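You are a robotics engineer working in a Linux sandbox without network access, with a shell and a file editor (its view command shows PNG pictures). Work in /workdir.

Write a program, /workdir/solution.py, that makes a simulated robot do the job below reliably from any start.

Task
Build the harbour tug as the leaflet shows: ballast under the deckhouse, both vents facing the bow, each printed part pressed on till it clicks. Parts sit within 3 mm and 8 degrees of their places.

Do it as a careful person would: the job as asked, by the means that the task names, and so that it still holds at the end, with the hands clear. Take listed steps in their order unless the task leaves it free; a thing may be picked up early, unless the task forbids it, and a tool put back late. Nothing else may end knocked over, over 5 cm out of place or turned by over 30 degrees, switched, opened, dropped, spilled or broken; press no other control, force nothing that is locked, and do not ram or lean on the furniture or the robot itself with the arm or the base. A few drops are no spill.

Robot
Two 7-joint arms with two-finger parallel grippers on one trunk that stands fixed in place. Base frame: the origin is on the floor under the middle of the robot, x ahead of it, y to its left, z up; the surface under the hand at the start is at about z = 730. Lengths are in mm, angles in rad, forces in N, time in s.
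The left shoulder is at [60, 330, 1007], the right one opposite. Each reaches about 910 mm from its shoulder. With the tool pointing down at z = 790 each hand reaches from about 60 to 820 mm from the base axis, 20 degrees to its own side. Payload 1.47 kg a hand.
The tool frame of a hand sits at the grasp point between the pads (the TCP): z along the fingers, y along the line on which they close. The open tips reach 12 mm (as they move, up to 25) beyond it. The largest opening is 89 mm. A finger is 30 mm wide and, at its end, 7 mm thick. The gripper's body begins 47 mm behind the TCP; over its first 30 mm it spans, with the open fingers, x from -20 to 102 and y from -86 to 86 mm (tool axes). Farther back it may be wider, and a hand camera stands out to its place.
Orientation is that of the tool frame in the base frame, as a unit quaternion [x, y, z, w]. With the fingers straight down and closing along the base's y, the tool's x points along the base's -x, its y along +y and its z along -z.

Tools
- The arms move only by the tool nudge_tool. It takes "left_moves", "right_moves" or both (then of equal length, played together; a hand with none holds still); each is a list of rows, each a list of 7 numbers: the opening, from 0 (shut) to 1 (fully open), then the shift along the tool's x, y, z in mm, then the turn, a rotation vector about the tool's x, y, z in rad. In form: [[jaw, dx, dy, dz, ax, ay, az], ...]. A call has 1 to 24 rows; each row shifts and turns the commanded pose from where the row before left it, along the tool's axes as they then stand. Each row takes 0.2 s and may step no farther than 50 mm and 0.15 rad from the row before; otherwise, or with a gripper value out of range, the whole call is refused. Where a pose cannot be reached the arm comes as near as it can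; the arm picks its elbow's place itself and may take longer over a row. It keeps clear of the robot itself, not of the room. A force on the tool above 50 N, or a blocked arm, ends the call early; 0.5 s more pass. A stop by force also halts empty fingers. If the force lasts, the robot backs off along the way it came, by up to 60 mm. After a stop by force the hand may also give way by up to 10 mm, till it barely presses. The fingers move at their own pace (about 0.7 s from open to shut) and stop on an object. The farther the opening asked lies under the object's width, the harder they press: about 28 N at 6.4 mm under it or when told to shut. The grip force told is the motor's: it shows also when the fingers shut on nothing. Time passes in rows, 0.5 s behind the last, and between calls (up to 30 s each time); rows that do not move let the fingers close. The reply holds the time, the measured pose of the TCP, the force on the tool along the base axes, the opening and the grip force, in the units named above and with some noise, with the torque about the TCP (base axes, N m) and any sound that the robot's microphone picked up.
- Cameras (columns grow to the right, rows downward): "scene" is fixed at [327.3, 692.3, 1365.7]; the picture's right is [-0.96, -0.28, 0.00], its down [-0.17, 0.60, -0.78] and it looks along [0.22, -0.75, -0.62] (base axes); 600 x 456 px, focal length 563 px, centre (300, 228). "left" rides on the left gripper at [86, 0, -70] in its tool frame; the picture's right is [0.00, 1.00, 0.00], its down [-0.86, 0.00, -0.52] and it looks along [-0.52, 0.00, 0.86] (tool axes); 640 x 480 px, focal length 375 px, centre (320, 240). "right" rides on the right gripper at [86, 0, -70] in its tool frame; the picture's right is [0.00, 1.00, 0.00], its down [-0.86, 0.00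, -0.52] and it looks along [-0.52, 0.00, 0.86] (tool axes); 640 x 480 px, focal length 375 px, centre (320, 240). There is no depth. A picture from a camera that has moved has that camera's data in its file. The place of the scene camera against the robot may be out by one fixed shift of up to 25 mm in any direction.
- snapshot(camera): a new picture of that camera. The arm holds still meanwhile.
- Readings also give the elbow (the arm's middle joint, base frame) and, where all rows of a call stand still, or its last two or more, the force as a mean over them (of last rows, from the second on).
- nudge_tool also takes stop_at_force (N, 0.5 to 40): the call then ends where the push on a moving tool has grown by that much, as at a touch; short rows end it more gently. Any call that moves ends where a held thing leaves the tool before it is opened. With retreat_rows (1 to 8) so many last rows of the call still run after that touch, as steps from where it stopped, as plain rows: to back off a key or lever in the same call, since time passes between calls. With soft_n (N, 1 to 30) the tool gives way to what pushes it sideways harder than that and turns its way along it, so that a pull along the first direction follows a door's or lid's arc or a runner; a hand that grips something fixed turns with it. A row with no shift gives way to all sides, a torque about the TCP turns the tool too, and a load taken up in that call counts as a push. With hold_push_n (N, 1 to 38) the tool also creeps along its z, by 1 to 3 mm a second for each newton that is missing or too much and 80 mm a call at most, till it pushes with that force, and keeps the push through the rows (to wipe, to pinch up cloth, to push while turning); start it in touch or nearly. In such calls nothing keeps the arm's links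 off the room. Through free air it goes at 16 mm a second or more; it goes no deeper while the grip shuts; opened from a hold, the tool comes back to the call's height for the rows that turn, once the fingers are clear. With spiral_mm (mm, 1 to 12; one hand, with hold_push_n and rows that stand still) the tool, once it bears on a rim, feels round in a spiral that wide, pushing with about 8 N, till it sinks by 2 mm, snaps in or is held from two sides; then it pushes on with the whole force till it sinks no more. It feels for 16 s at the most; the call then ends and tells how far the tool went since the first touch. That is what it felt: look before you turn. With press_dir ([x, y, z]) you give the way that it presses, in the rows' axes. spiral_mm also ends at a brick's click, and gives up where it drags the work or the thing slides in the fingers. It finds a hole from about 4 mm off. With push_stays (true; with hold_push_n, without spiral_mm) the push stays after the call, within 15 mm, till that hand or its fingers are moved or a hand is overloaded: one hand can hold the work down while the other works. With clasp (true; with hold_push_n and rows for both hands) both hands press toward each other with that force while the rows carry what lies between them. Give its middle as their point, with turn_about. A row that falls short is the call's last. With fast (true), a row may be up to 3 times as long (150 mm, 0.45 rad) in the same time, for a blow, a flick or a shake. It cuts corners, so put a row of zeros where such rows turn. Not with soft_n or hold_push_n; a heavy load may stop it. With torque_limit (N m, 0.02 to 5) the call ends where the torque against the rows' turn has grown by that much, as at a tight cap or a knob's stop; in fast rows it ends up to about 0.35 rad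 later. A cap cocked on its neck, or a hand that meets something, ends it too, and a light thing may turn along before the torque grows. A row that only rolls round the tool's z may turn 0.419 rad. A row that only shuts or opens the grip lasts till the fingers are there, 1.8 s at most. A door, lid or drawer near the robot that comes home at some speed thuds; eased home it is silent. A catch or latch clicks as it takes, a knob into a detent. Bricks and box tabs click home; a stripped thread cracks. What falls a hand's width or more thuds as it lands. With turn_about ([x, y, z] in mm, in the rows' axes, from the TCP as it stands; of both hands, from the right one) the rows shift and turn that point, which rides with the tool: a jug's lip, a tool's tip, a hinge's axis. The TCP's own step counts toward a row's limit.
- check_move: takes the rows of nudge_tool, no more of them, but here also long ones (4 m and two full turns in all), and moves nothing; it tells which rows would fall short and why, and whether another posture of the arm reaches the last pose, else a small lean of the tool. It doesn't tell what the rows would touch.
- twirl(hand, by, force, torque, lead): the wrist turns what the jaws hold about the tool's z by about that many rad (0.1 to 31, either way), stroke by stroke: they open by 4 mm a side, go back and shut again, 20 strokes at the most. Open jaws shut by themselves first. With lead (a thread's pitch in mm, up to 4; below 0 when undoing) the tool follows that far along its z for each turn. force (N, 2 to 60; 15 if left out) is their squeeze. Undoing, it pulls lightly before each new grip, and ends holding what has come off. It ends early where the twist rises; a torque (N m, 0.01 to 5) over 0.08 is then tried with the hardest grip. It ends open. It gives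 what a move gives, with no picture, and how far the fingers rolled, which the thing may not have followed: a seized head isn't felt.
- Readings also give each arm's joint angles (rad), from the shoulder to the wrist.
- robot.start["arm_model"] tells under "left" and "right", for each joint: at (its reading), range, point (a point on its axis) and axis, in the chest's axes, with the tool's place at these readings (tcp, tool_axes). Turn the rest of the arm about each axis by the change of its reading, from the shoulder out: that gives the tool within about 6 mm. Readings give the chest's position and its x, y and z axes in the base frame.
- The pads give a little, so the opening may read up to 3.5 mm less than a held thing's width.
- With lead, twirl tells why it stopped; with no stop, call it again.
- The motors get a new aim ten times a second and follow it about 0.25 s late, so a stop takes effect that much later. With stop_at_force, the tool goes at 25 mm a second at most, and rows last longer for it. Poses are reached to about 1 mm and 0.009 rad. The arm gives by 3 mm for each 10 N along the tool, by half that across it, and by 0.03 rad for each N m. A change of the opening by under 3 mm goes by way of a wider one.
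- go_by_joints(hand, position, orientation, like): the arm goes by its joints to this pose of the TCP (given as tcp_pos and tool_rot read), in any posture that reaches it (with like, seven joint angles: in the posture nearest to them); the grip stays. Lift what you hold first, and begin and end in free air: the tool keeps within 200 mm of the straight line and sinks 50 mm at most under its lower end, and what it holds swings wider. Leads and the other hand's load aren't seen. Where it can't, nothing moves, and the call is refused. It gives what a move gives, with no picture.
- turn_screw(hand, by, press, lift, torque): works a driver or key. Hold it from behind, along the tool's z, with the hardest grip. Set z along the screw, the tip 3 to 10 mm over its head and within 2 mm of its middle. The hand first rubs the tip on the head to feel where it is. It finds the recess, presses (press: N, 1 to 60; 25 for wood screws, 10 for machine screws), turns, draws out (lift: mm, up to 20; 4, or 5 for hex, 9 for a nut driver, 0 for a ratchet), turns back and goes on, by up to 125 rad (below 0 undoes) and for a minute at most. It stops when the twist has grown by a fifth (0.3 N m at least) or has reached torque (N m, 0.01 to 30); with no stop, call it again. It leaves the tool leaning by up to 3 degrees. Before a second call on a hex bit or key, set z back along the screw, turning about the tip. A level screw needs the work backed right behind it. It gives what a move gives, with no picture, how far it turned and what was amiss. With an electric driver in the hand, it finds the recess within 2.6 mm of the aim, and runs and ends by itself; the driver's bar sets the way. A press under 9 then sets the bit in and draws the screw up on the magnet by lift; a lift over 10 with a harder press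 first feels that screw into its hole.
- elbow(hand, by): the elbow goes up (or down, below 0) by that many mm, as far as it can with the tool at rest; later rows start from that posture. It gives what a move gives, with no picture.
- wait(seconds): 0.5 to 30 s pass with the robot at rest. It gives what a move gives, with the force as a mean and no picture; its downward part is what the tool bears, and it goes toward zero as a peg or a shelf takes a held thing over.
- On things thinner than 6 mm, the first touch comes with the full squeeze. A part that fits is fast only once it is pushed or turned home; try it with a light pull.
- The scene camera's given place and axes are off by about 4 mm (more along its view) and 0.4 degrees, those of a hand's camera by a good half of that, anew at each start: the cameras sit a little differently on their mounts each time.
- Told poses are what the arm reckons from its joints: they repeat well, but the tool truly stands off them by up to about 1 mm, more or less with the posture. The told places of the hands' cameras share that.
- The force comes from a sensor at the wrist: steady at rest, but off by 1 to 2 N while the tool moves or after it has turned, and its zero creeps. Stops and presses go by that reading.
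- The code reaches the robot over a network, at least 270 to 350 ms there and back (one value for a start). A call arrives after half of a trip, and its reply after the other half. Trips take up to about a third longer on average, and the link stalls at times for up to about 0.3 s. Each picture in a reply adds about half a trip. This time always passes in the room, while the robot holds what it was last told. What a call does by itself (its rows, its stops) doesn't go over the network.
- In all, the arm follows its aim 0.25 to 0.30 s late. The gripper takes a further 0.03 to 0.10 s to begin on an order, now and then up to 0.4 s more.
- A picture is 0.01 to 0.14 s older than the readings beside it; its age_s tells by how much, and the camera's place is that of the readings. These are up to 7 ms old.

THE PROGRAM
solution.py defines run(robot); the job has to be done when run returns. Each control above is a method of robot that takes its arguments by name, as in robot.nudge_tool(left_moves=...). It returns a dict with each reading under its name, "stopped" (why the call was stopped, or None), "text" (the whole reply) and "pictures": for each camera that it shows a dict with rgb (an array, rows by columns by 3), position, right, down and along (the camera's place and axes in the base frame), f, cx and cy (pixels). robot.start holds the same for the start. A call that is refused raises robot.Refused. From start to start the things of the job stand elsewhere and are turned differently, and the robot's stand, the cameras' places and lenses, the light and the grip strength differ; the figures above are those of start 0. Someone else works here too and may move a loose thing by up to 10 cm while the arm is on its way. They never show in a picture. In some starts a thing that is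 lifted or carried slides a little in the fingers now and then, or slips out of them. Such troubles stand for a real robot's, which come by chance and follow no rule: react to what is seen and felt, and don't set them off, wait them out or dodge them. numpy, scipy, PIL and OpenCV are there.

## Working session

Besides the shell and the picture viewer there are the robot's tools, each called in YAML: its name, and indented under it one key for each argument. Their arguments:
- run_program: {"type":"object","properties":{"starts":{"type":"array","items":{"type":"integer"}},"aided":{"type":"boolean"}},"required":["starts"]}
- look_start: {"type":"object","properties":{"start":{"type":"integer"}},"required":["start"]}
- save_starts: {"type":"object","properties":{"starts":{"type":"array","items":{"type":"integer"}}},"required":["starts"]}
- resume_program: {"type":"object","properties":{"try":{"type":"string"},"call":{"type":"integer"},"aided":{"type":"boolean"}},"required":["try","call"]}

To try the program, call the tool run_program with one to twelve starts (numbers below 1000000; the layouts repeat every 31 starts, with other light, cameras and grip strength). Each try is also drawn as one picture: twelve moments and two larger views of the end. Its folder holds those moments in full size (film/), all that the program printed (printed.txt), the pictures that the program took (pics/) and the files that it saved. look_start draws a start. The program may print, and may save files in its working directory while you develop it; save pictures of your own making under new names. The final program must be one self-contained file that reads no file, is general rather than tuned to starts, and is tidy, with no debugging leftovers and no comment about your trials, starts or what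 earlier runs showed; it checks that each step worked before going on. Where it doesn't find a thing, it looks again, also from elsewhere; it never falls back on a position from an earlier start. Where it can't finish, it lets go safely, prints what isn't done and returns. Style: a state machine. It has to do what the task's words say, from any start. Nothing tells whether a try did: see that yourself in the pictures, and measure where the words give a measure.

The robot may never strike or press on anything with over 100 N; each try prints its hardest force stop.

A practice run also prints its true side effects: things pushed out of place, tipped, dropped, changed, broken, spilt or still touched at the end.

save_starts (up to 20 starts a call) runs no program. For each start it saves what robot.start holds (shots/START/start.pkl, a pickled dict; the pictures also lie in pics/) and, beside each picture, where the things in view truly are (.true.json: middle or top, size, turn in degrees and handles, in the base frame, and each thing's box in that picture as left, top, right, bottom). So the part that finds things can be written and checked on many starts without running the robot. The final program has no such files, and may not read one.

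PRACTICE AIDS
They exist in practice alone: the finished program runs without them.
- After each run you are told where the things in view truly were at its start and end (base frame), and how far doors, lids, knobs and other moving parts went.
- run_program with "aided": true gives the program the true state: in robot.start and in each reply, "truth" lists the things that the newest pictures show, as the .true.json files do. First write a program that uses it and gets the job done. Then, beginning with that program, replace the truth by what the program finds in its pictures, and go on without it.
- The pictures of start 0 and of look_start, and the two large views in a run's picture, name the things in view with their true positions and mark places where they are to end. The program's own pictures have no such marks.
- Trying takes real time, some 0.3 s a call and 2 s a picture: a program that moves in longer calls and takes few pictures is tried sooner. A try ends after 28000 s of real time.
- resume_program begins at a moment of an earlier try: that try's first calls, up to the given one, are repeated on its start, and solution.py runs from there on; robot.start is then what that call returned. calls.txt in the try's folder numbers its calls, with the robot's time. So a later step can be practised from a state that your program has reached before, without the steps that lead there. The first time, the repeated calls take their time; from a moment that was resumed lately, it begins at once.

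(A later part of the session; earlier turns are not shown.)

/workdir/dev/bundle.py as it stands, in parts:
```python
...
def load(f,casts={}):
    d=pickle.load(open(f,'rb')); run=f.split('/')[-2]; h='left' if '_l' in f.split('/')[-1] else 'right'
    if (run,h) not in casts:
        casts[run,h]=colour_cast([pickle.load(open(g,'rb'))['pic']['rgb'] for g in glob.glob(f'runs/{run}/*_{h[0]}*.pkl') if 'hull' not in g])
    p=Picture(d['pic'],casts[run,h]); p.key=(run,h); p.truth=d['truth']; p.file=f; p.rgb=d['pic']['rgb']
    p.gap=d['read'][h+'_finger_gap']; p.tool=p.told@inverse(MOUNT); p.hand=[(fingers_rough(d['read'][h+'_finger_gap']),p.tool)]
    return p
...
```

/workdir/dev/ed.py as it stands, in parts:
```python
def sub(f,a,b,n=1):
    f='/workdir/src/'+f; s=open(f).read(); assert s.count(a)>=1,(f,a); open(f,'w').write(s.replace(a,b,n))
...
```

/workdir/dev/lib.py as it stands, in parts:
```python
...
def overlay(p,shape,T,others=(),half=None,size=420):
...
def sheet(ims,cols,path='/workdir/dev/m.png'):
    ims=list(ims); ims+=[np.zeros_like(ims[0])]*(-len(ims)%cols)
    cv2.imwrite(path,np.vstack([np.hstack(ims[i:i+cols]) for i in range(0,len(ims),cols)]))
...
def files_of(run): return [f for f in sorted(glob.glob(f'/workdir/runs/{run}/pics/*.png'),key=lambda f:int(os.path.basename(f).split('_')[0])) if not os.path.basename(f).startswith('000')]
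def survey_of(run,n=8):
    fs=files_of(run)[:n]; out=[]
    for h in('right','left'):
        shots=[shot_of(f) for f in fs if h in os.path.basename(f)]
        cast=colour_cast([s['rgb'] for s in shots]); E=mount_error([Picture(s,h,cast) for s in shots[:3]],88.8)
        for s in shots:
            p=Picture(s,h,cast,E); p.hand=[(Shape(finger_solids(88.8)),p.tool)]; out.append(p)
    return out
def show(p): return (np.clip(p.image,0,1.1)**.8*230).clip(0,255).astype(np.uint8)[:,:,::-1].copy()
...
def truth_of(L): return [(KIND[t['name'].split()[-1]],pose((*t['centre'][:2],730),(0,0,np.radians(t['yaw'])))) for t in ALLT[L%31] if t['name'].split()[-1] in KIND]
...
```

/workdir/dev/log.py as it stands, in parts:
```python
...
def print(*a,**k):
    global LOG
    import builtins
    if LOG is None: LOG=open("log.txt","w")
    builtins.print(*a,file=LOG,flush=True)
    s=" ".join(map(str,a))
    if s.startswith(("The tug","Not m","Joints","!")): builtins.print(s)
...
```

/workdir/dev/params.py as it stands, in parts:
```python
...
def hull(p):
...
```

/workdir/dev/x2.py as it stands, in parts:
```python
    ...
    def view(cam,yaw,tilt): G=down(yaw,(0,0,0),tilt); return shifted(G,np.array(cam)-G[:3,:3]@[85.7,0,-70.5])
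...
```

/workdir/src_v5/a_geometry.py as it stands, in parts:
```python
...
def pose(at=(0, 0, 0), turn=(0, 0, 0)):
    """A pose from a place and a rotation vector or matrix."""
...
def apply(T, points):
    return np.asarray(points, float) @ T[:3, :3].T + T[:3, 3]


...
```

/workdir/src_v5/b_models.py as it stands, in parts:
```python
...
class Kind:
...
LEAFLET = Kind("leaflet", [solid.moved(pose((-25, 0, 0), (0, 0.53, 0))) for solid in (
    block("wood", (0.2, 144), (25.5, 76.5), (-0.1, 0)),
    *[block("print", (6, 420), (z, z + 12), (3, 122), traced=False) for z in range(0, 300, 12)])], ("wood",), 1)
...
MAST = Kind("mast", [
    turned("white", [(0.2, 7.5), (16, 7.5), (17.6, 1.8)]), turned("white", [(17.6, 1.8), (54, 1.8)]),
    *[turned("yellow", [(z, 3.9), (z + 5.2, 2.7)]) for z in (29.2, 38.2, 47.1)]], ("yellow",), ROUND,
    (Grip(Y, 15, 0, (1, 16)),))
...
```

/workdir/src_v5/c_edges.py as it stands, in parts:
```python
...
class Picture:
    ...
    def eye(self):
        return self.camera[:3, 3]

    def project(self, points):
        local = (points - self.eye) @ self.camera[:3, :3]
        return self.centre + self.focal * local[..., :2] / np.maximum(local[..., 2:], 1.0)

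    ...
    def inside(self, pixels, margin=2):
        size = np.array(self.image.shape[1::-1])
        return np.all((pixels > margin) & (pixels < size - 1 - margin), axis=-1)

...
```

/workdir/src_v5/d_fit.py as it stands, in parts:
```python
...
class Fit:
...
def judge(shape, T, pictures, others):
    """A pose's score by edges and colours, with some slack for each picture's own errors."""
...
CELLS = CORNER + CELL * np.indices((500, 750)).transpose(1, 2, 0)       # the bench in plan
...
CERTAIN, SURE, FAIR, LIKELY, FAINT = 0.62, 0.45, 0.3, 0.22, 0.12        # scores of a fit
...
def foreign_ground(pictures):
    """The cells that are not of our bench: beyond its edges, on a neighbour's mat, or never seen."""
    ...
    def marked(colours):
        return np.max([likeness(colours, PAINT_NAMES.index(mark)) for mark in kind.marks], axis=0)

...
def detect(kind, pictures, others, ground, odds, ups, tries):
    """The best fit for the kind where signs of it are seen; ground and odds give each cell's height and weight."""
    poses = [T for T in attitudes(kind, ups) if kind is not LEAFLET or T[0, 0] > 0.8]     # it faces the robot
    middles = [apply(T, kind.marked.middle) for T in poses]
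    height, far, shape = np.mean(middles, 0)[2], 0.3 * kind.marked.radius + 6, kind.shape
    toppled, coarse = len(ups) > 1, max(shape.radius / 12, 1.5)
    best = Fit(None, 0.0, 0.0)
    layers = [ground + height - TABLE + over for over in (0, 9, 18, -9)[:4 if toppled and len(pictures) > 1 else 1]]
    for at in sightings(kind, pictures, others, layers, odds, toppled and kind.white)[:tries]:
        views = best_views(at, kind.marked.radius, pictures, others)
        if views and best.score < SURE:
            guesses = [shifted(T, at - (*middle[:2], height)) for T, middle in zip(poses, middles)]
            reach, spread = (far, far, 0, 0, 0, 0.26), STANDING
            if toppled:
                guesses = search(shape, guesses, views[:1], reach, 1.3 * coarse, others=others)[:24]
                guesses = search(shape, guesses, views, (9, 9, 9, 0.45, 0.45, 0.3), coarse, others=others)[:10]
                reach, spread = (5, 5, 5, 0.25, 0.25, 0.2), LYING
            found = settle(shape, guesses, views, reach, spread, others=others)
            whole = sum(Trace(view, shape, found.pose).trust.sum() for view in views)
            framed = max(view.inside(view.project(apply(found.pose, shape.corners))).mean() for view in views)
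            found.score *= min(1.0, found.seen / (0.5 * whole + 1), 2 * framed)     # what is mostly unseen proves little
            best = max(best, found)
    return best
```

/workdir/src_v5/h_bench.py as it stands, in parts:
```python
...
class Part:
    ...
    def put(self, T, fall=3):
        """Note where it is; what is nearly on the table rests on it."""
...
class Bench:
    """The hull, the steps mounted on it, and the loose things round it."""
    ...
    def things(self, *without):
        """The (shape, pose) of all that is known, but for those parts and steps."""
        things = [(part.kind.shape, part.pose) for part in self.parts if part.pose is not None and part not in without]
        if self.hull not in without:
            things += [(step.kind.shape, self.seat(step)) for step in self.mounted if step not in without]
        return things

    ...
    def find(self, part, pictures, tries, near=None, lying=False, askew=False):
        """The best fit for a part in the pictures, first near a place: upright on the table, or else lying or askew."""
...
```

```bash
cd /workdir; diff src_v4/f_arm.py src/f_arm.py; diff src_v4/i_builder.py src/i_builder.py | head -60; sed -n 208,221p runs/040_start324/calls.txt | cut -c1-200; sed -n 225,235p runs/040_start323/calls.txt | cut -c1-200
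cd dev; cat > q1.py <<'E'
from lib import *
ims=[]
for run,yaw in(('040_start319',0),('040_start320',0)):
    P=survey_of(run); b=Bench([np.array([60,330,1007.]),np.array([60,-330,1007.])]); b.foreign=foreign_ground(P)
    f=b.find(b.parts[1],P,10); print(f.pose.round(2),f.score)
    for p in P[1:3]+P[6:7]:
        im=show(p)
        c=p.project(apply(f.pose,LEAFLET.shape.corners))
        for q in c: cv2.circle(im,tuple(q.clip(-5000,5000).astype(int)),2,(0,255,0),-1)
        g=p.project(np.c_[CELLS[::4,::4][b.foreign[::4,::4]],np.full(b.foreign[::4,::4].sum(),730)])
        for q in g[p.inside(g)]: cv2.circle(im,tuple(q.astype(int)),1,(0,0,255),-1)
        ims.append(im)
sheet(ims,3)
E
OMP_NUM_THREADS=1 python q1.py
```

```text
87,88c87,88
<     def press(self, floor, force, stride):
<         """Feel down in small steps, giving way sideways, till a click, that force or that height."""
---
>     def press(self, goal, beyond, force, stride, way=-UP):
>         """Feel along the way in small steps, yielding sideways, till a click, that force, or so far beyond the goal."""
91,92c91,92
<             to_go = self.tool[2, 3] - floor
<             if self.sounds["snap"] > clicks or push[2] > force or to_go < 0.4:
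---
>             to_go, against = (goal - self.tool)[:3, 3] @ way + beyond, -push @ way
>             if self.sounds["snap"] > clicks or against > force or to_go < 0.4:
94c94,95
<             shift = np.r_[0.1 * push[:2] * (np.abs(push[:2]) > 0.8), -min(stride, to_go)]
---
>             aside = push + against * way
>             shift = 0.1 * aside * (np.abs(aside) > 0.8) + min(stride, to_go) * way
305c305
<             self.arm.press(self.goal[2, 3] - MOST_FALL - 6, force=2, stride=1.5)
---
>             self.arm.press(self.goal, MOST_FALL + 6, force=2, stride=1.5)
331a332
>         """Set the part on its peg. On the deck it is pressed home; higher up it is let go early, lest it pry."""
333c334,338
<         clicks = self.sounds["snap"]
---
>         clicks, short = self.sounds["snap"], max(2.2, (step.peg - 4) * step.stacked)
> 
>         def blocked():
>             return self.sounds["snap"] == clicks and (arm.tool - goal)[2, 3] > short + 1.6
> 
335,336c340,341
<         arm.press(goal[2, 3] + 2.2, force=6, stride=1.4)
<         if self.holding() and (arm.tool - goal)[2, 3] > 3.8 and self.sounds["snap"] == clicks:
---
>         arm.press(goal, -short, force=6, stride=1.4)
>         if self.holding() and blocked():
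340,345c345,349
<         if self.sounds["snap"] == clicks:
<             if (arm.tool - goal)[2, 3] > 3.8:
<                 self.regrasp = True
<                 return self.retry(goal)
<             if not step.stacked:
<                 arm.press(goal[2, 3] - 4, force=10 if step.printed else 4, stride=1.0)
---
>         if blocked():
>             self.regrasp = True
>             return self.retry(goal)
>         if self.sounds["snap"] == clicks and not step.stacked:
>             arm.press(goal, 4, force=10 if step.printed else 4, stride=1.0)
387,392c391,393
<         """Press on the top of a step's part with the shut fingertips, at its middle if that is free."""
<         bench, seat = self.bench, self.bench.seat(step)
<         ways = list(itertools.product(np.arange(24) * np.pi / 12, np.linspace(-0.6, 0.6, 7), (0, -25, 25)))
<         tools = np.array([down(yaw, seat[:3, 3], pitch) @ pose((aside, 0, -fingertip(0))) for yaw, pitch, aside in ways])
<         tools[:, 2, 3] += Terrain([(step.kind.shape, seat)], bench.foreign).lift(tools, gripper_points(0, 0)[0], 2)
<         poor = np.abs(ways)[:, 2] / 5 + 2 * np.abs(tools[:, :3, 0] @ seat[:3, 0]) * (not step.stacked)
---
>         """Press on a step's part with the shut fingertips: on its top or, where that is covered, down a wall."""
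>         tools, ways, poor = touches(step, self.bench.seat(step))
>         clear = np.array([shifted(T, -way * (1 if way[2] == -1 else 9)) for T, way in zip(tools, ways)])
394c395
<         best = self.planner.best_of(bench.terrain(self.part, step), pose(UP) @ tools, 0, 0, extra=extra)
---
>         best = self.planner.best_of(self.bench.terrain(self.part, step), clear, 0, 0, extra=extra)
396c397
<             touch = tools[best[1]]
---
>             touch, way = tools[best[1]], ways[best[1]]
398c399
<             self.travel(touch, 12, opening=0)
---
>             self.travel(clear[best[1]], 12, opening=0)
400,401c401,403
<             if self.arm.follow(shifted(touch, UP * 5), step=10):
<                 self.arm.press(touch[2, 3] - 5, force, stride=0.7)
---
208 403.9 s nudge_tool
209 405.0 s nudge_tool
210 406.0 s nudge_tool
211 407.0 s nudge_tool
212 408.0 s nudge_tool
213 409.1 s nudge_tool
214 410.1 s nudge_tool
215 411.1 s nudge_tool
216 412.1 s nudge_tool
217 413.2 s nudge_tool
218 414.4 s nudge_tool
219 415.9 s nudge_tool
220 416.2 s snapshot
221 419.4 s nudge_tool
225 377.0 s nudge_tool
226 378.0 s nudge_tool
227 379.1 s nudge_tool
228 380.1 s nudge_tool
229 381.2 s nudge_tool
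230 382.3 s nudge_tool
231 383.4 s nudge_tool
232 385.1 s nudge_tool
233 386.5 s nudge_tool
234 386.8 s snapshot
235 389.8 s nudge_tool
[[   1.     -0.      0.    805.8 ]
 [   0.      1.     -0.   -267.71]
 [  -0.      0.      1.    732.93]
 [   0.      0.      0.      1.  ]] 0.27784424777115546
[[   1.     -0.     -0.    764.59]
 [   0.      1.     -0.   -266.6 ]
 [   0.      0.      1.    733.  ]
 [   0.      0.      0.      1.  ]] 0.30727810059490673
```

View /workdir/dev/m.png

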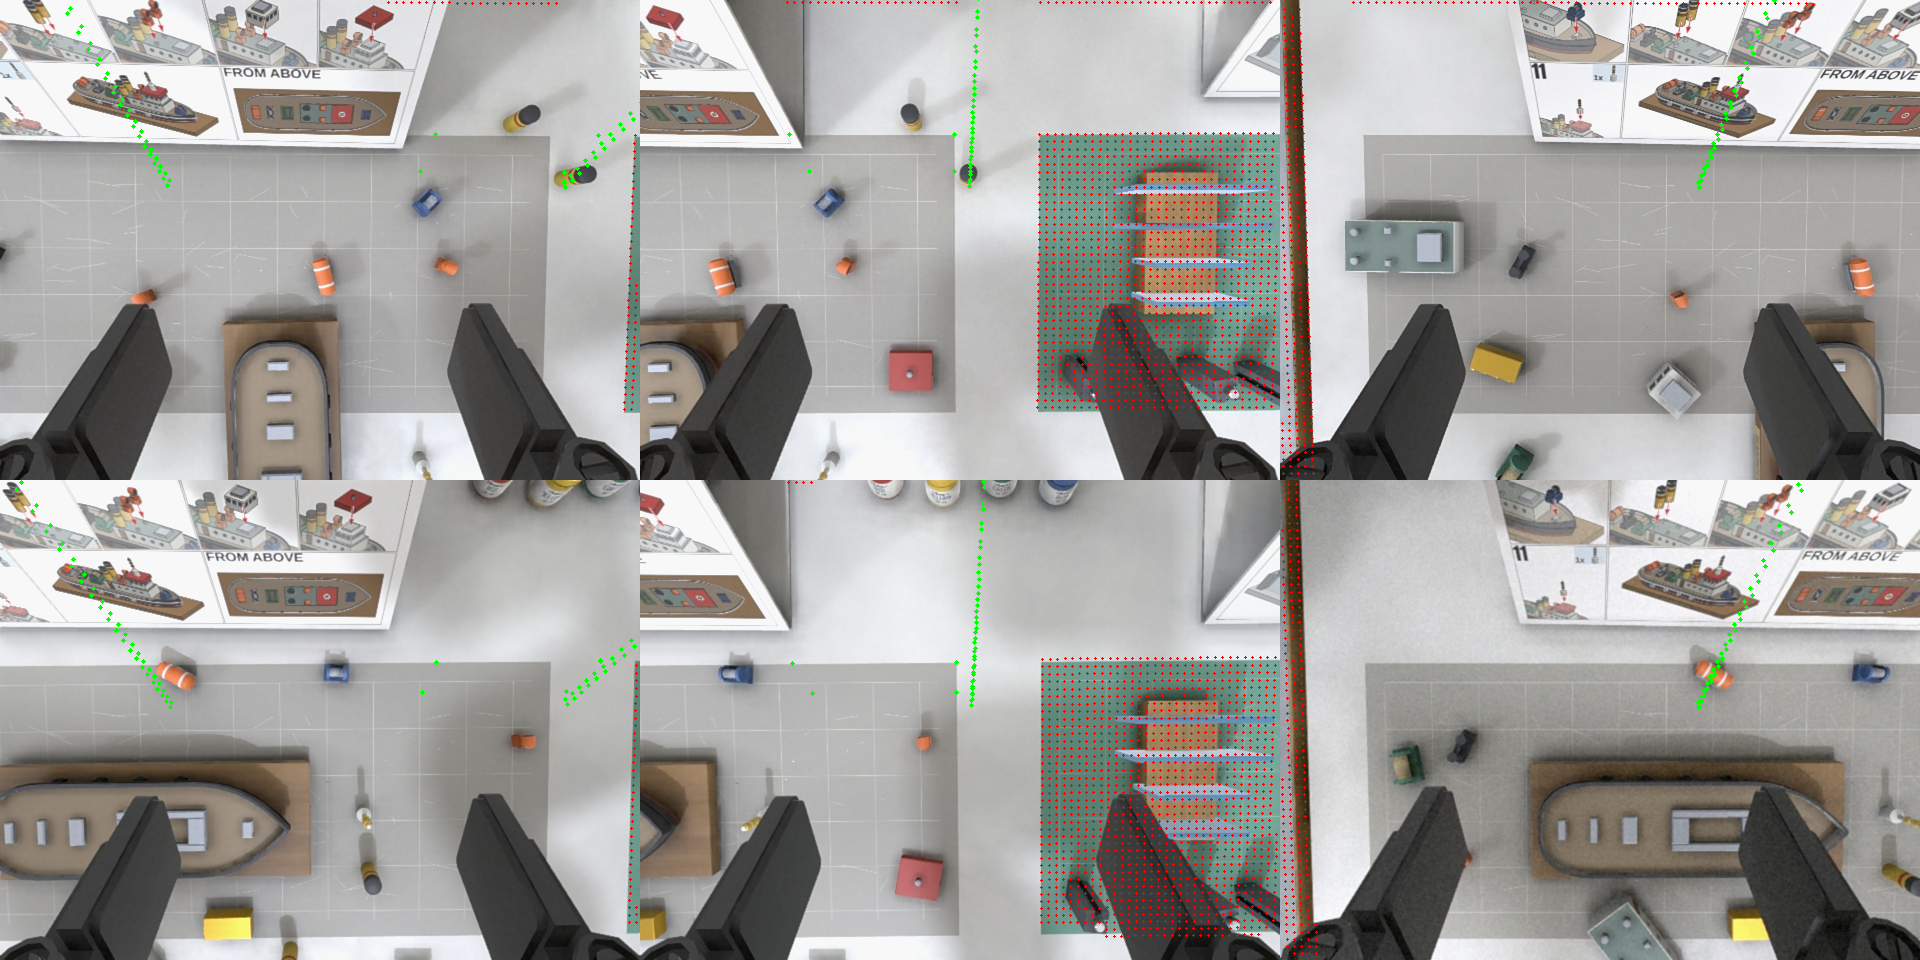

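```bash
cd /workdir/dev; cat > q2.py <<'E'
from lib import *
ims=[]
for run,ns in(('040_start324',(33,34,35)),('040_start323',(42,43,44))):
    fs=files_of(run)
    for n in ns: ims.append(cv2.imread(fs[n-1]))
sheet(ims,3)
E
OMP_NUM_THREADS=1 python q2.py; cd ../runs; grep -h -A8 "^INSERT \(winch\|windlass\)" 040_start3{12,14,17,26,27}/log.txt | grep -v "^CH\|hull\|refit\|^--\|^APP\|move\|tug" | cut -c1-120 | head -60
```

```text
INSERT winch t=390 call=205 pic=37 cpu=93 {'snap': 1}
      press [-1.2 -0.1 -6.1] over floor -1.0 [-0.7 -1.   0.7]
       ['heard: snap'] [-1.4 -0.5  3.1]
      press [ 0.1  0.  -0.9] over floor 4.3 [-0.8  0.5  2.4]
INSERT windlass t=544 call=307 pic=55 cpu=112 {'snap': 4}
      press [-0.4  0.5 -5.1] over floor 0.2 [-1.7 -1.   1.7]
       ['heard: snap'] [-4.9 -1.6  8.8]
      press [-0.2 -0.1 -0.5] over floor 5.9 [-0.7 -0.8  1.9]
INSERT winch t=226 call=123 pic=25 cpu=66 {'snap': 1}
      press [ 1.   0.  -4.2] over floor 0.4 [0.1 0.9 1.6]
       ['heard: snap'] [-0.7  1.   3.5]
      press [-0.6  0.5 -3.7] over floor 2.9 [-0.4 -0.2  1.7]
INSERT windlass t=457 call=267 pic=51 cpu=93 {'snap': 4}
      press [ 0.3 -0.2 -4.9] over floor 0.2 [-0.1 -0.6  1. ]
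       ['heard: snap'] [-0.2 -3.   2.4]
      press [-0.3 -0.8 -4. ] over floor 2.4 [-0.5 -2.1  1.5]
INSERT winch t=230 call=129 pic=25 cpu=61 {'snap': 1}
      press [-0.7  0.3 -4.4] over floor -0.1 [0.1 0.  0.2]
       ['heard: snap'] [0.2 0.5 0.8]
      press [-0.1  0.5 -2.1] over floor 4.0 [-0.1  0.3  0.9]
INSERT windlass t=369 call=228 pic=43 cpu=78 {'snap': 4}
      press [ 0.2 -0.2 -4.4] over floor 0.2 [0.1 0.1 0.1]
       ['heard: snap'] [-0.8 -0.7  2.9]
      press [ 0.   0.1 -2.6] over floor 3.8 [-0.8 -0.6  3. ]
INSERT winch t=243 call=136 pic=25 cpu=68 {'snap': 1}
      press [ 0.2  0.4 -5.1] over floor -0.3 [0.  0.2 0. ]
       ['heard: snap'] [-0.2 -0.3  2.4]
      press [-0.4  0.2 -2. ] over floor 3.9 [ 0.1 -0.3  2.6]
INSERT windlass t=374 call=230 pic=43 cpu=83 {'snap': 4}
      press [-0.3 -0.1 -5.6] over floor -0.2 [-0.3 -0.2 -0.4]
       ['heard: snap'] [-2.8  0.3  4.5]
      press [-0.4 -0.2 -2.4] over floor 3.6 [-2.6  0.3  4.8]
INSERT winch t=266 call=146 pic=25 cpu=62 {'snap': 1}
      press [ 0.4 -0.1 -5.2] over floor -0.4 [-0.1 -0.1 -0.1]
       ['heard: snap'] [-0.6  0.6  1.5]
      press [-0.3 -0.2 -2.1] over floor 3.7 [-0.6  0.5  1.7]
INSERT windlass t=422 call=252 pic=43 cpu=79 {'snap': 4}
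      press [-0.3  0.1 -5.3] over floor -0.5 [0.1 0.3 0. ]
       ['heard: snap'] [-1.4 -0.4  3.3]
      press [ 0.1 -0.2 -2. ] over floor 3.7 [-1.3 -0.5  3.4]
```

View /workdir/dev/m.png

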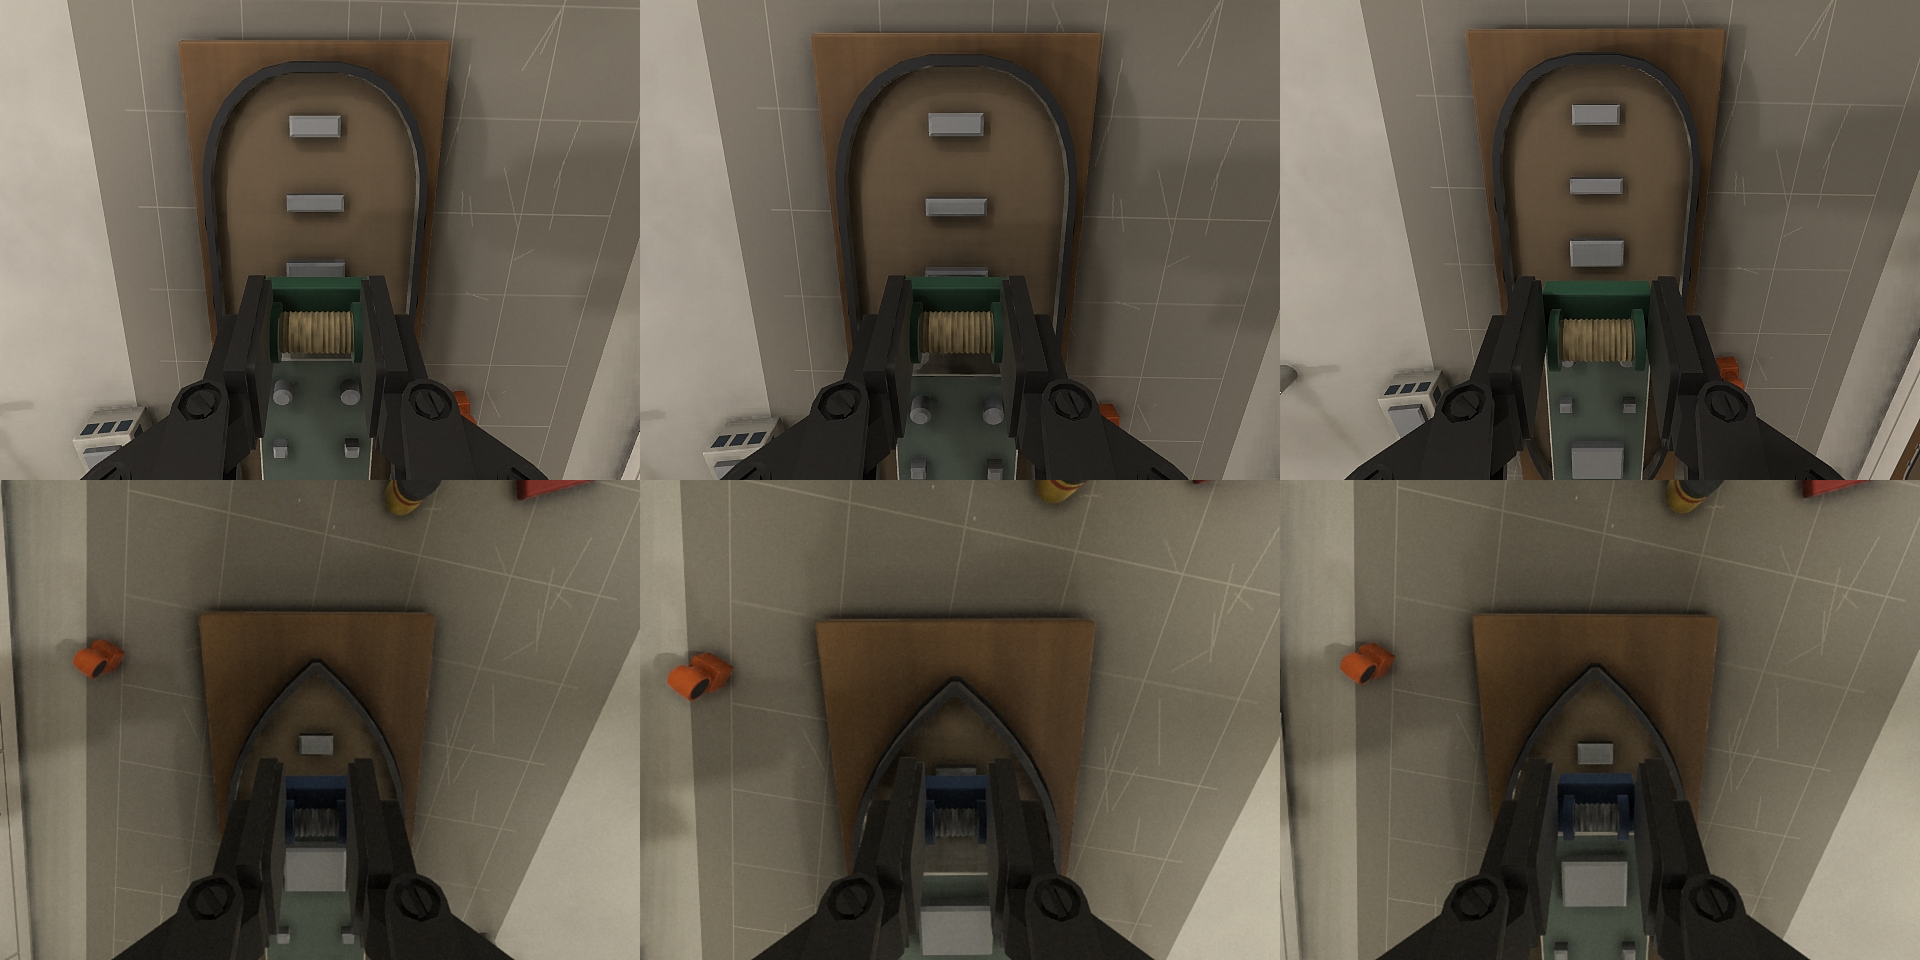

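```bash
cd /workdir/dev; cat > q3.py <<'E'
from lib import *
runs=sorted(os.path.basename(r) for p in('018','033','034','040') for r in glob.glob(f'/workdir/runs/{p}_*'))[int(sys.argv[1])::2]
PANEL=Kind("leaflet",LEAFLET.solids[:1],("wood",),1)
_s=settle
out={}
for run in runs:
    P=survey_of(run); b=Bench([np.array([60,330,1007.]),np.array([60,-330,1007.])]); b.foreign=foreign_ground(P)
    b.hull.put(b.find(b.hull,P,10).pose)
    pickle.dump((P,b.foreign,b.hull.pose),open(f'/tmp/{run}.pkl','wb'))
    res=[]
    def settle(shape,guesses,views,*a,**k):
        f=_s(shape,guesses,views,*a,**k)
        j=judge(PANEL.shape,f.pose,views,k['others'])
        res.append((round(f.score,2),round(j.score,2),int(f.seen),f.pose[:2,3].round().tolist(),round(np.degrees(np.arctan2(f.pose[1,0],f.pose[0,0]))))); return f
    f=b.find(b.parts[1],P,10); settle=_s
    print(run,'%.2f'%f.score,sorted(res,reverse=True)[:3],flush=True)
E
(OMP_NUM_THREADS=1 python q3.py 0 > /tmp/a0 2>&1 & OMP_NUM_THREADS=1 python q3.py 1 > /tmp/a1 2>&1; wait); cat /tmp/a0 /tmp/a1 | sed 's/np.float64//g' | sort
```

```text
018_start100 0.27 []
018_start103 0.24 []
018_start105 0.49 []
018_start109 0.52 []
018_start111 0.37 []
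018_start113 0.37 []
018_start121 0.26 []
018_start123 0.30 []
018_start126 0.19 []
033_start189 0.50 []
033_start191 0.34 []
033_start211 0.48 []
033_start213 0.32 []
034_start217 0.34 []
034_start218 0.62 []
034_start222 0.29 []
034_start228 0.50 []
034_start229 0.50 []
034_start232 0.45 []
034_start236 0.37 []
034_start246 0.26 []
040_start312 0.24 []
040_start314 0.47 []
040_start317 0.26 []
040_start319 0.28 []
040_start320 0.31 []
040_start323 0.41 []
040_start324 0.50 []
040_start326 0.42 []
040_start327 0.52 []
```

```bash
cd /workdir/dev; cat > q3.py <<'E'
import lib
from lib import *
runs=sorted(os.path.basename(r) for p in('018','033','034','040') for r in glob.glob(f'/workdir/runs/{p}_*'))[int(sys.argv[1])::2]
PANEL=Kind("leaflet",LEAFLET.solids[:1],("wood",),1)
_s=settle
for run in runs:
    P,fo,H=pickle.load(open(f'/tmp/{run}.pkl','rb')); b=Bench([np.array([60,330,1007.]),np.array([60,-330,1007.])]); b.foreign=fo; b.hull.put(H)
    res=[]
    def st(shape,guesses,views,*a,**k):
        f=_s(shape,guesses,views,*a,**k)
        j=judge(PANEL.shape,f.pose,views,k['others'])
        res.append(('%.2f/%.2f'%(f.score,j.score),int(f.seen),*f.pose[:2,3].round().astype(int).tolist(),round(np.degrees(np.arctan2(f.pose[1,0],f.pose[0,0]))))); return f
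    lib.settle=st
    f=b.find(b.parts[1],P,10)
    print(run,'%.2f'%f.score,*[' '.join(map(str,r))+' |' for r in sorted(res,reverse=True)[:3]],flush=True)
    p=max(P,key=lambda p:p.inside(p.project(apply(f.pose,PANEL.shape.corners)),20).mean()+.001*p.eye[0]/100)
    cv2.imwrite(f'/tmp/{run}.png',overlay(p,LEAFLET.marked,f.pose,half=150,size=300))
E
(OMP_NUM_THREADS=1 python q3.py 0 > /tmp/a0 2>&1 & OMP_NUM_THREADS=1 python q3.py 1 > /tmp/a1 2>&1; wait); cat /tmp/a0 /tmp/a1 | sort; python -c "
from lib import *
sheet([cv2.imread(f) for f in sorted(glob.glob('/tmp/0*_start*.png'))],6)"
```

```text
018_start100 0.27 0.49/0.42 186 845 -31 1 | 0.48/0.41 186 845 -31 1 | 0.27/0.02 275 701 -184 0 |
018_start103 0.24 0.47/0.41 215 843 -77 -1 | 0.41/0.37 216 844 -77 -1 | 0.21/0.00 53 948 -389 -7 |
018_start105 0.49 0.52/0.43 137 831 6 1 | 0.49/0.43 173 833 3 0 |
018_start109 0.52 0.58/0.50 137 839 8 -1 | 0.48/0.46 172 839 7 -1 |
018_start111 0.37 0.50/0.46 261 844 -132 0 | 0.48/0.44 262 844 -130 0 | 0.34/0.06 55 909 125 -1 |
018_start113 0.37 0.47/0.47 262 858 -157 -3 | 0.45/0.45 262 859 -155 -2 | 0.31/0.09 38 945 96 -4 |
018_start121 0.26 0.45/0.42 215 842 -72 1 | 0.41/0.39 216 842 -73 1 | 0.27/0.04 106 910 95 -1 |
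018_start123 0.30 0.49/0.42 251 896 -129 1 | 0.48/0.42 251 896 -129 1 | 0.30/0.43 239 663 -133 -1 |
018_start126 0.19 0.44/0.38 204 867 -59 3 | 0.42/0.37 204 868 -60 2 | 0.22/0.06 106 927 207 4 |
033_start189 0.50 0.50/0.45 275 843 -228 0 |
033_start191 0.34 0.50/0.40 137 891 -32 0 | 0.39/0.33 191 891 -35 0 | 0.34/0.03 171 805 100 0 |
033_start211 0.48 0.48/0.44 154 825 29 -2 | 0.48/0.43 137 824 30 -2 |
033_start213 0.32 0.44/0.44 137 843 -29 0 | 0.43/0.41 185 843 -33 0 | 0.30/0.02 275 763 -193 0 |
034_start217 0.34 0.49/0.46 231 819 -106 -3 | 0.45/0.42 231 820 -104 -2 | 0.17/0.05 125 849 75 -38 |
034_start218 0.62 0.62/0.49 138 803 90 -6 |
034_start222 0.29 0.51/0.43 133 891 -32 0 | 0.49/0.42 186 887 -35 0 | 0.28/0.27 135 735 164 2 |
034_start228 0.50 0.50/0.40 138 835 50 -1 |
034_start229 0.50 0.51/0.46 137 830 5 0 | 0.47/0.44 169 833 3 1 |
034_start232 0.45 0.53/0.47 262 837 -150 6 |
034_start236 0.37 0.47/0.41 177 846 111 0 | 0.38/0.35 125 848 109 1 | 0.35/0.02 241 763 -104 0 |
034_start246 0.26 0.48/0.42 213 846 -66 1 | 0.47/0.40 213 847 -67 1 | 0.22/0.11 143 841 76 -16 |
040_start312 0.24 0.52/0.44 201 867 -59 3 | 0.45/0.38 201 869 -60 2 | 0.15/0.05 156 897 97 35 |
040_start314 0.47 0.52/0.47 138 842 89 0 |
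040_start317 0.26 0.47/0.45 186 844 -31 1 | 0.46/0.44 188 845 -32 1 | 0.18/0.05 172 822 85 -4 |
040_start319 0.28 0.49/0.46 224 843 -92 -1 | 0.45/0.43 224 844 -94 -1 | 0.28/0.01 275 806 -268 0 |
040_start320 0.31 0.51/0.45 215 841 -75 0 | 0.48/0.43 213 842 -75 -1 | 0.31/0.01 275 765 -267 0 |
040_start323 0.41 0.43/0.43 138 844 70 0 | 0.40/0.40 161 843 70 -2 | 0.14/0.01 44 981 -170 41 |
040_start324 0.50 0.50/0.45 138 843 70 1 |
040_start326 0.42 0.56/0.49 166 839 6 -1 | 0.45/0.41 137 838 9 -1 | 0.16/0.02 72 951 -198 -23 |
040_start327 0.52 0.55/0.50 275 845 -228 0 |
```

View /workdir/dev/m.png

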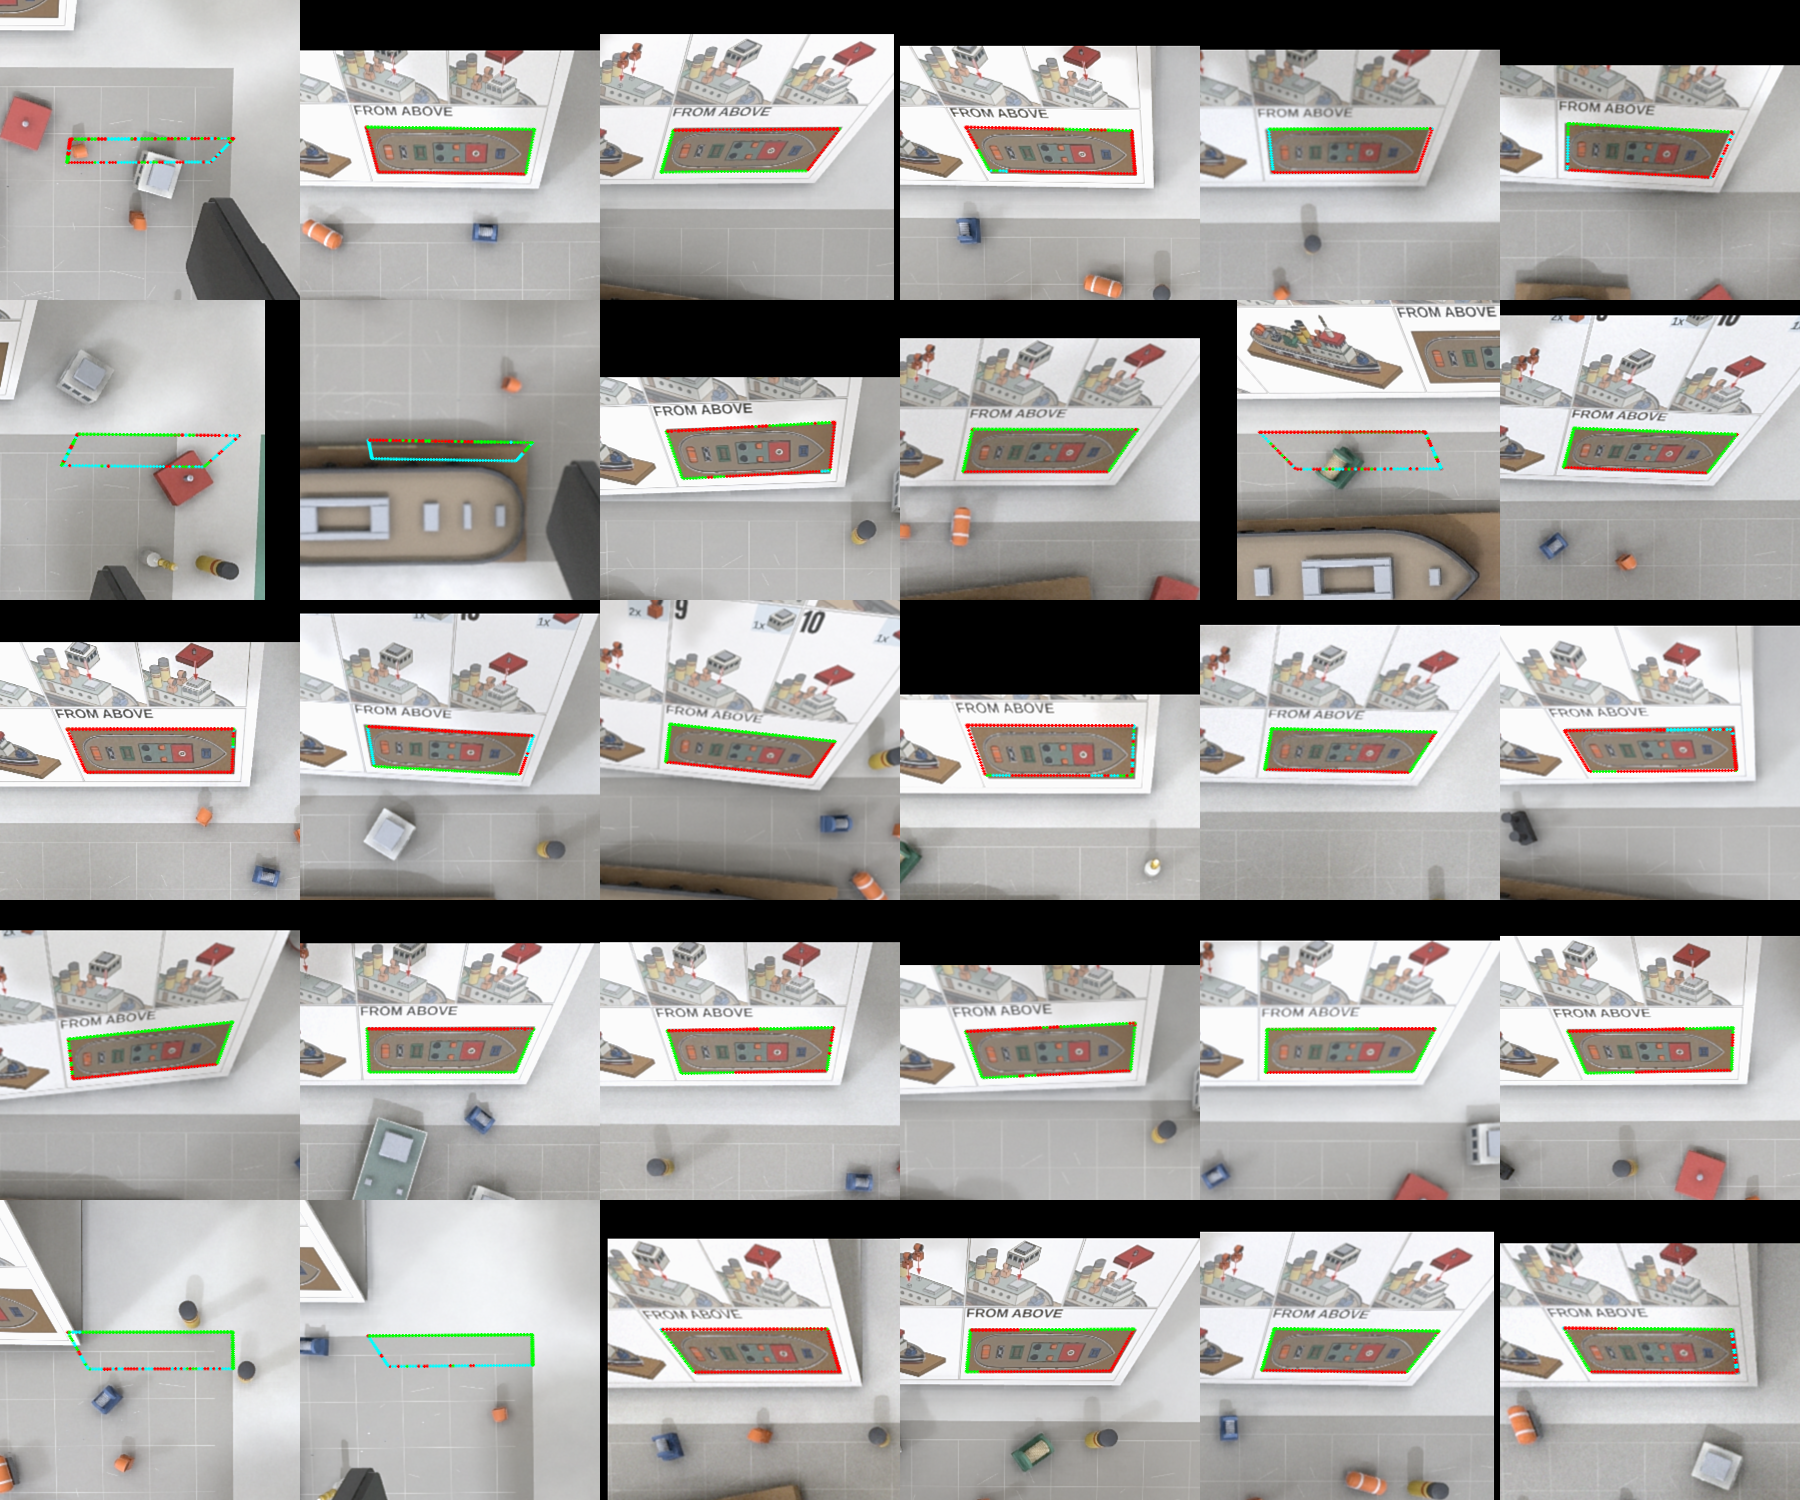

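```bash
cd /workdir/dev; cat ed.py | head -20; cat > e1.py <<'E'
from ed import *
sub('d_fit.py','''            framed = max(view.inside(view.project(apply(found.pose, shape.corners))).mean() for view in views)
            found.score *= min(1.0, found.seen / (0.5 * whole + 1), 2 * framed)     # what is mostly unseen proves little
''','''            framed = max(view.inside(view.project(apply(found.pose, kind.marked.corners))).mean() for view in views)
            found.score *= min(1.0, found.seen / (0.5 * whole + 1), 2 * framed)     # what is mostly unseen proves little
            if kind is LEAFLET:     # its white paper could pass for the bench
                found.score = min(found.score, judge(kind.marked, found.pose, views, others).score)
''')
E
python e1.py; cat > q4.py <<'E'
import lib
from lib import *
_s=settle
for run in sys.argv[1:]:
    P,fo,H=pickle.load(open(f'/tmp/{run}.pkl','rb')); b=Bench([np.array([60,330,1007.]),np.array([60,-330,1007.])]); b.foreign=fo; b.hull.put(H)
    T=truth_of(int(run.split('start')[1])); out=[]
    for part in b.parts[1:]:
        if part.kind is MAST:
            M=[t for k,t in T if k is MAST][0]; oth=b.things(part)
            print(' true mast',M[:2,3],[ '%.2f/%d'%(f.score,f.seen) for f in (judge(MAST.shape,M,[p],oth) for p in P)])
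            def st(shape,guesses,views,*a,**k):
                f=_s(shape,guesses,views,*a,**k); print('   cand',guesses[0][:2,3],f.pose[:2,3],'%.2f/%d'%(f.score,f.seen),[P.index(v) for v in views]); return f
            lib.settle=st
            sheet([overlay(p,MAST.shape,M,size=220,half=50) for p in P],8,f'/tmp/m_{run}.png')
        f=b.find(part,P,10); lib.settle=_s
        if f.score>LIKELY: part.put(f.pose)
        err=min([np.linalg.norm((t-f.pose)[:2,3]) for k,t in T if k is part.kind] or [0])
        out.append('%s %.2f e%.0f'%(part.kind.name[:5],f.score,err))
    print(run,*out,flush=True)
E
(OMP_NUM_THREADS=1 python q4.py 040_start319 040_start312 034_start222 > /tmp/a0 2>&1 & OMP_NUM_THREADS=1 python q4.py 040_start320 040_start324 > /tmp/a1 2>&1; wait); cat /tmp/a0 /tmp/a1; python -c "
from lib import *
sheet([cv2.imread(f'/tmp/m_{r}.png') for r in ('040_start312','034_start222','040_start324')],1)"
```

```text
def sub(f,a,b,n=1):
    f='/workdir/src/'+f; s=open(f).read(); assert s.count(a)>=1,(f,a); open(f,'w').write(s.replace(a,b,n))
def span(f,a,b,new):
    f='/workdir/src/'+f; s=open(f).read(); i=s.index(a); j=s.index(b,i) if b else len(s); open(f,'w').write(s[:i]+new+s[j:])
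 true mast [ 485. -205.] ['0.47/58', '0.44/20', '0.44/21', '0.52/59', '0.00/0', '0.00/0', '0.00/0', '0.00/0']
   cand [280.  22.] [281.92  23.6 ] 0.06/69 [7]
   cand [ 282. -434.] [ 283.27 -437.08] 0.09/67 [3]
   cand [ 282. -480.] [ 282.94 -481.03] 0.08/71 [3]
   cand [ 284. -460.] [ 279.21 -461.64] 0.07/68 [3]
   cand [ 486. -204.] [ 485.49 -204.8 ] 0.52/142 [0, 3, 1]
040_start319 leafl 0.46 e0 deckh 0.80 e2 balla 0.64 e2 roof 0.67 e1 raft 0.50 e1 wheel 0.70 e2 winch 0.66 e1 windl 0.60 e1 bolla 0.74 e2 funne 0.48 e1 funne 0.47 e1 vent 0.69 e0 vent 0.63 e1 mast 0.52 e1
 true mast [537.  -1.] ['0.39/59', '0.45/66', '0.07/3', '0.06/1', '0.00/0', '0.00/0', '0.00/0', '0.49/62']
   cand [276.  16.] [281.57  18.01] 0.05/74 [7]
   cand [ 284. -430.] [ 283.84 -435.64] 0.08/49 [3]
   cand [ 284. -476.] [ 283.9  -482.25] 0.07/50 [3]
   cand [418. 460.] [430.45 456.38] 0.03/130 [4, 7]
   cand [448. 460.] [435.44 455.78] 0.05/124 [4, 7]
   cand [ 284. -492.] [ 283.96 -499.78] 0.08/48 [3]
   cand [278. 332.] [282.62 335.44] 0.08/125 [4, 7]
   cand [726. 462.] [720.3  462.64] 0.06/169 [5, 6, 7]
   cand [752. 460.] [760.37 456.47] 0.06/128 [5, 6]
   cand [476. 460.] [466.33 456.04] 0.06/126 [4, 7]
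040_start312 leafl 0.44 e0 deckh 0.76 e1 balla 0.79 e1 roof 0.70 e1 raft 0.47 e0 wheel 0.59 e1 winch 0.61 e1 windl 0.61 e1 bolla 0.71 e1 funne 0.45 e1 funne 0.47 e2 vent 0.51 e1 vent 0.62 e1 mast 0.08 e559
 true mast [ 791. -126.] ['0.00/0', '0.40/58', '0.48/59', '0.00/0', '0.00/0', '0.00/0', '0.45/43', '0.00/0']
   cand [772. 574.] [774.9  579.34] 0.10/59 [5]
   cand [822. 574.] [818.09 579.07] 0.08/60 [5]
   cand [532. 576.] [528.12 577.61] 0.09/127 [4, 5]
   cand [ 280. -448.] [ 282.05 -447.15] 0.09/68 [3]
   cand [280.  14.] [281.87  19.32] 0.06/69 [7]
   cand [458. 578.] [471.44 576.13] 0.07/58 [4]
   cand [ 282. -426.] [ 282.66 -418.53] 0.08/64 [3]
   cand [506. 576.] [515.53 580.1 ] 0.08/128 [4, 5]
   cand [280. 538.] [282.05 534.31] 0.08/69 [4]
   cand [ 284. -486.] [ 282.74 -489.98] 0.10/69 [3]
034_start222 leafl 0.43 e0 deckh 0.73 e0 balla 0.53 e1 roof 0.72 e0 raft 0.44 e1 wheel 0.68 e1 winch 0.62 e1 windl 0.70 e1 bolla 0.70 e0 funne 0.48 e1 funne 0.32 e0 vent 0.59 e1 vent 0.59 e1 mast 0.10 e625
 true mast [ 626. -138.] ['0.47/59', '0.45/58', '0.38/47', '0.31/63', '0.00/0', '0.00/0', '0.39/36', '0.44/20']
   cand [ 946. -322.] [ 951.4  -318.83] 0.24/55 [1, 2]
   cand [ 626. -136.] [ 626.18 -136.77] 0.45/185 [0, 1, 3]
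   cand [374. 460.] [363.76 457.62] 0.08/129 [4, 7]
   cand [392. 460.] [389.08 462.45] 0.11/130 [4, 7]
   cand [434. 460.] [439.71 450.37] 0.08/126 [4, 7]
   cand [464. 460.] [456.17 450.58] 0.09/122 [4, 7]
   cand [738. 464.] [728.47 457.39] 0.11/167 [5, 6, 4]
   cand [782. 464.] [781.71 461.33] 0.12/121 [5, 6]
   cand [564. 462.] [555.72 458.14] 0.06/188 [4, 5, 6]
   cand [586. 462.] [584.33 457.7 ] 0.09/187 [4, 5, 6]
040_start320 leafl 0.45 e0 deckh 0.67 e0 balla 0.62 e1 roof 0.67 e1 raft 0.28 e2 wheel 0.44 e1 winch 0.59 e1 windl 0.64 e1 bolla 0.58 e1 funne 0.46 e1 funne 0.49 e1 vent 0.52 e1 vent 0.65 e1 mast 0.45 e1
 true mast [378. 109.] ['0.00/0', '0.00/0', '0.00/0', '0.00/0', '0.51/21', '0.00/0', '0.00/0', '0.55/60']
   cand [784. 622.] [788.86 621.3 ] 0.12/59 [5]
   cand [464. 622.] [474.81 621.7 ] 0.14/63 [4]
   cand [720. 622.] [716.49 620.84] 0.17/106 [5, 4]
   cand [894. 622.] [887.55 620.32] 0.15/62 [5]
   cand [660. 622.] [650.41 620.87] 0.14/91 [4, 5]
   cand [848. 624.] [854.93 620.65] 0.09/59 [5]
   cand [614. 620.] [602.62 621.33] 0.12/56 [4]
   cand [564. 622.] [557.41 621.54] 0.10/62 [4]
   cand [508. 624.] [510.61 621.75] 0.15/60 [4]
   cand [526. 624.] [533.7 621.8] 0.15/59 [4]
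040_start324 leafl 0.45 e0 deckh 0.79 e2 balla 0.76 e1 roof 0.70 e1 raft 0.46 e1 wheel 0.43 e1 winch 0.60 e2 windl 0.63 e0 bolla 0.64 e2 funne 0.41 e2 funne 0.37 e0 vent 0.50 e1 vent 0.66 e2 mast 0.17 e614
```

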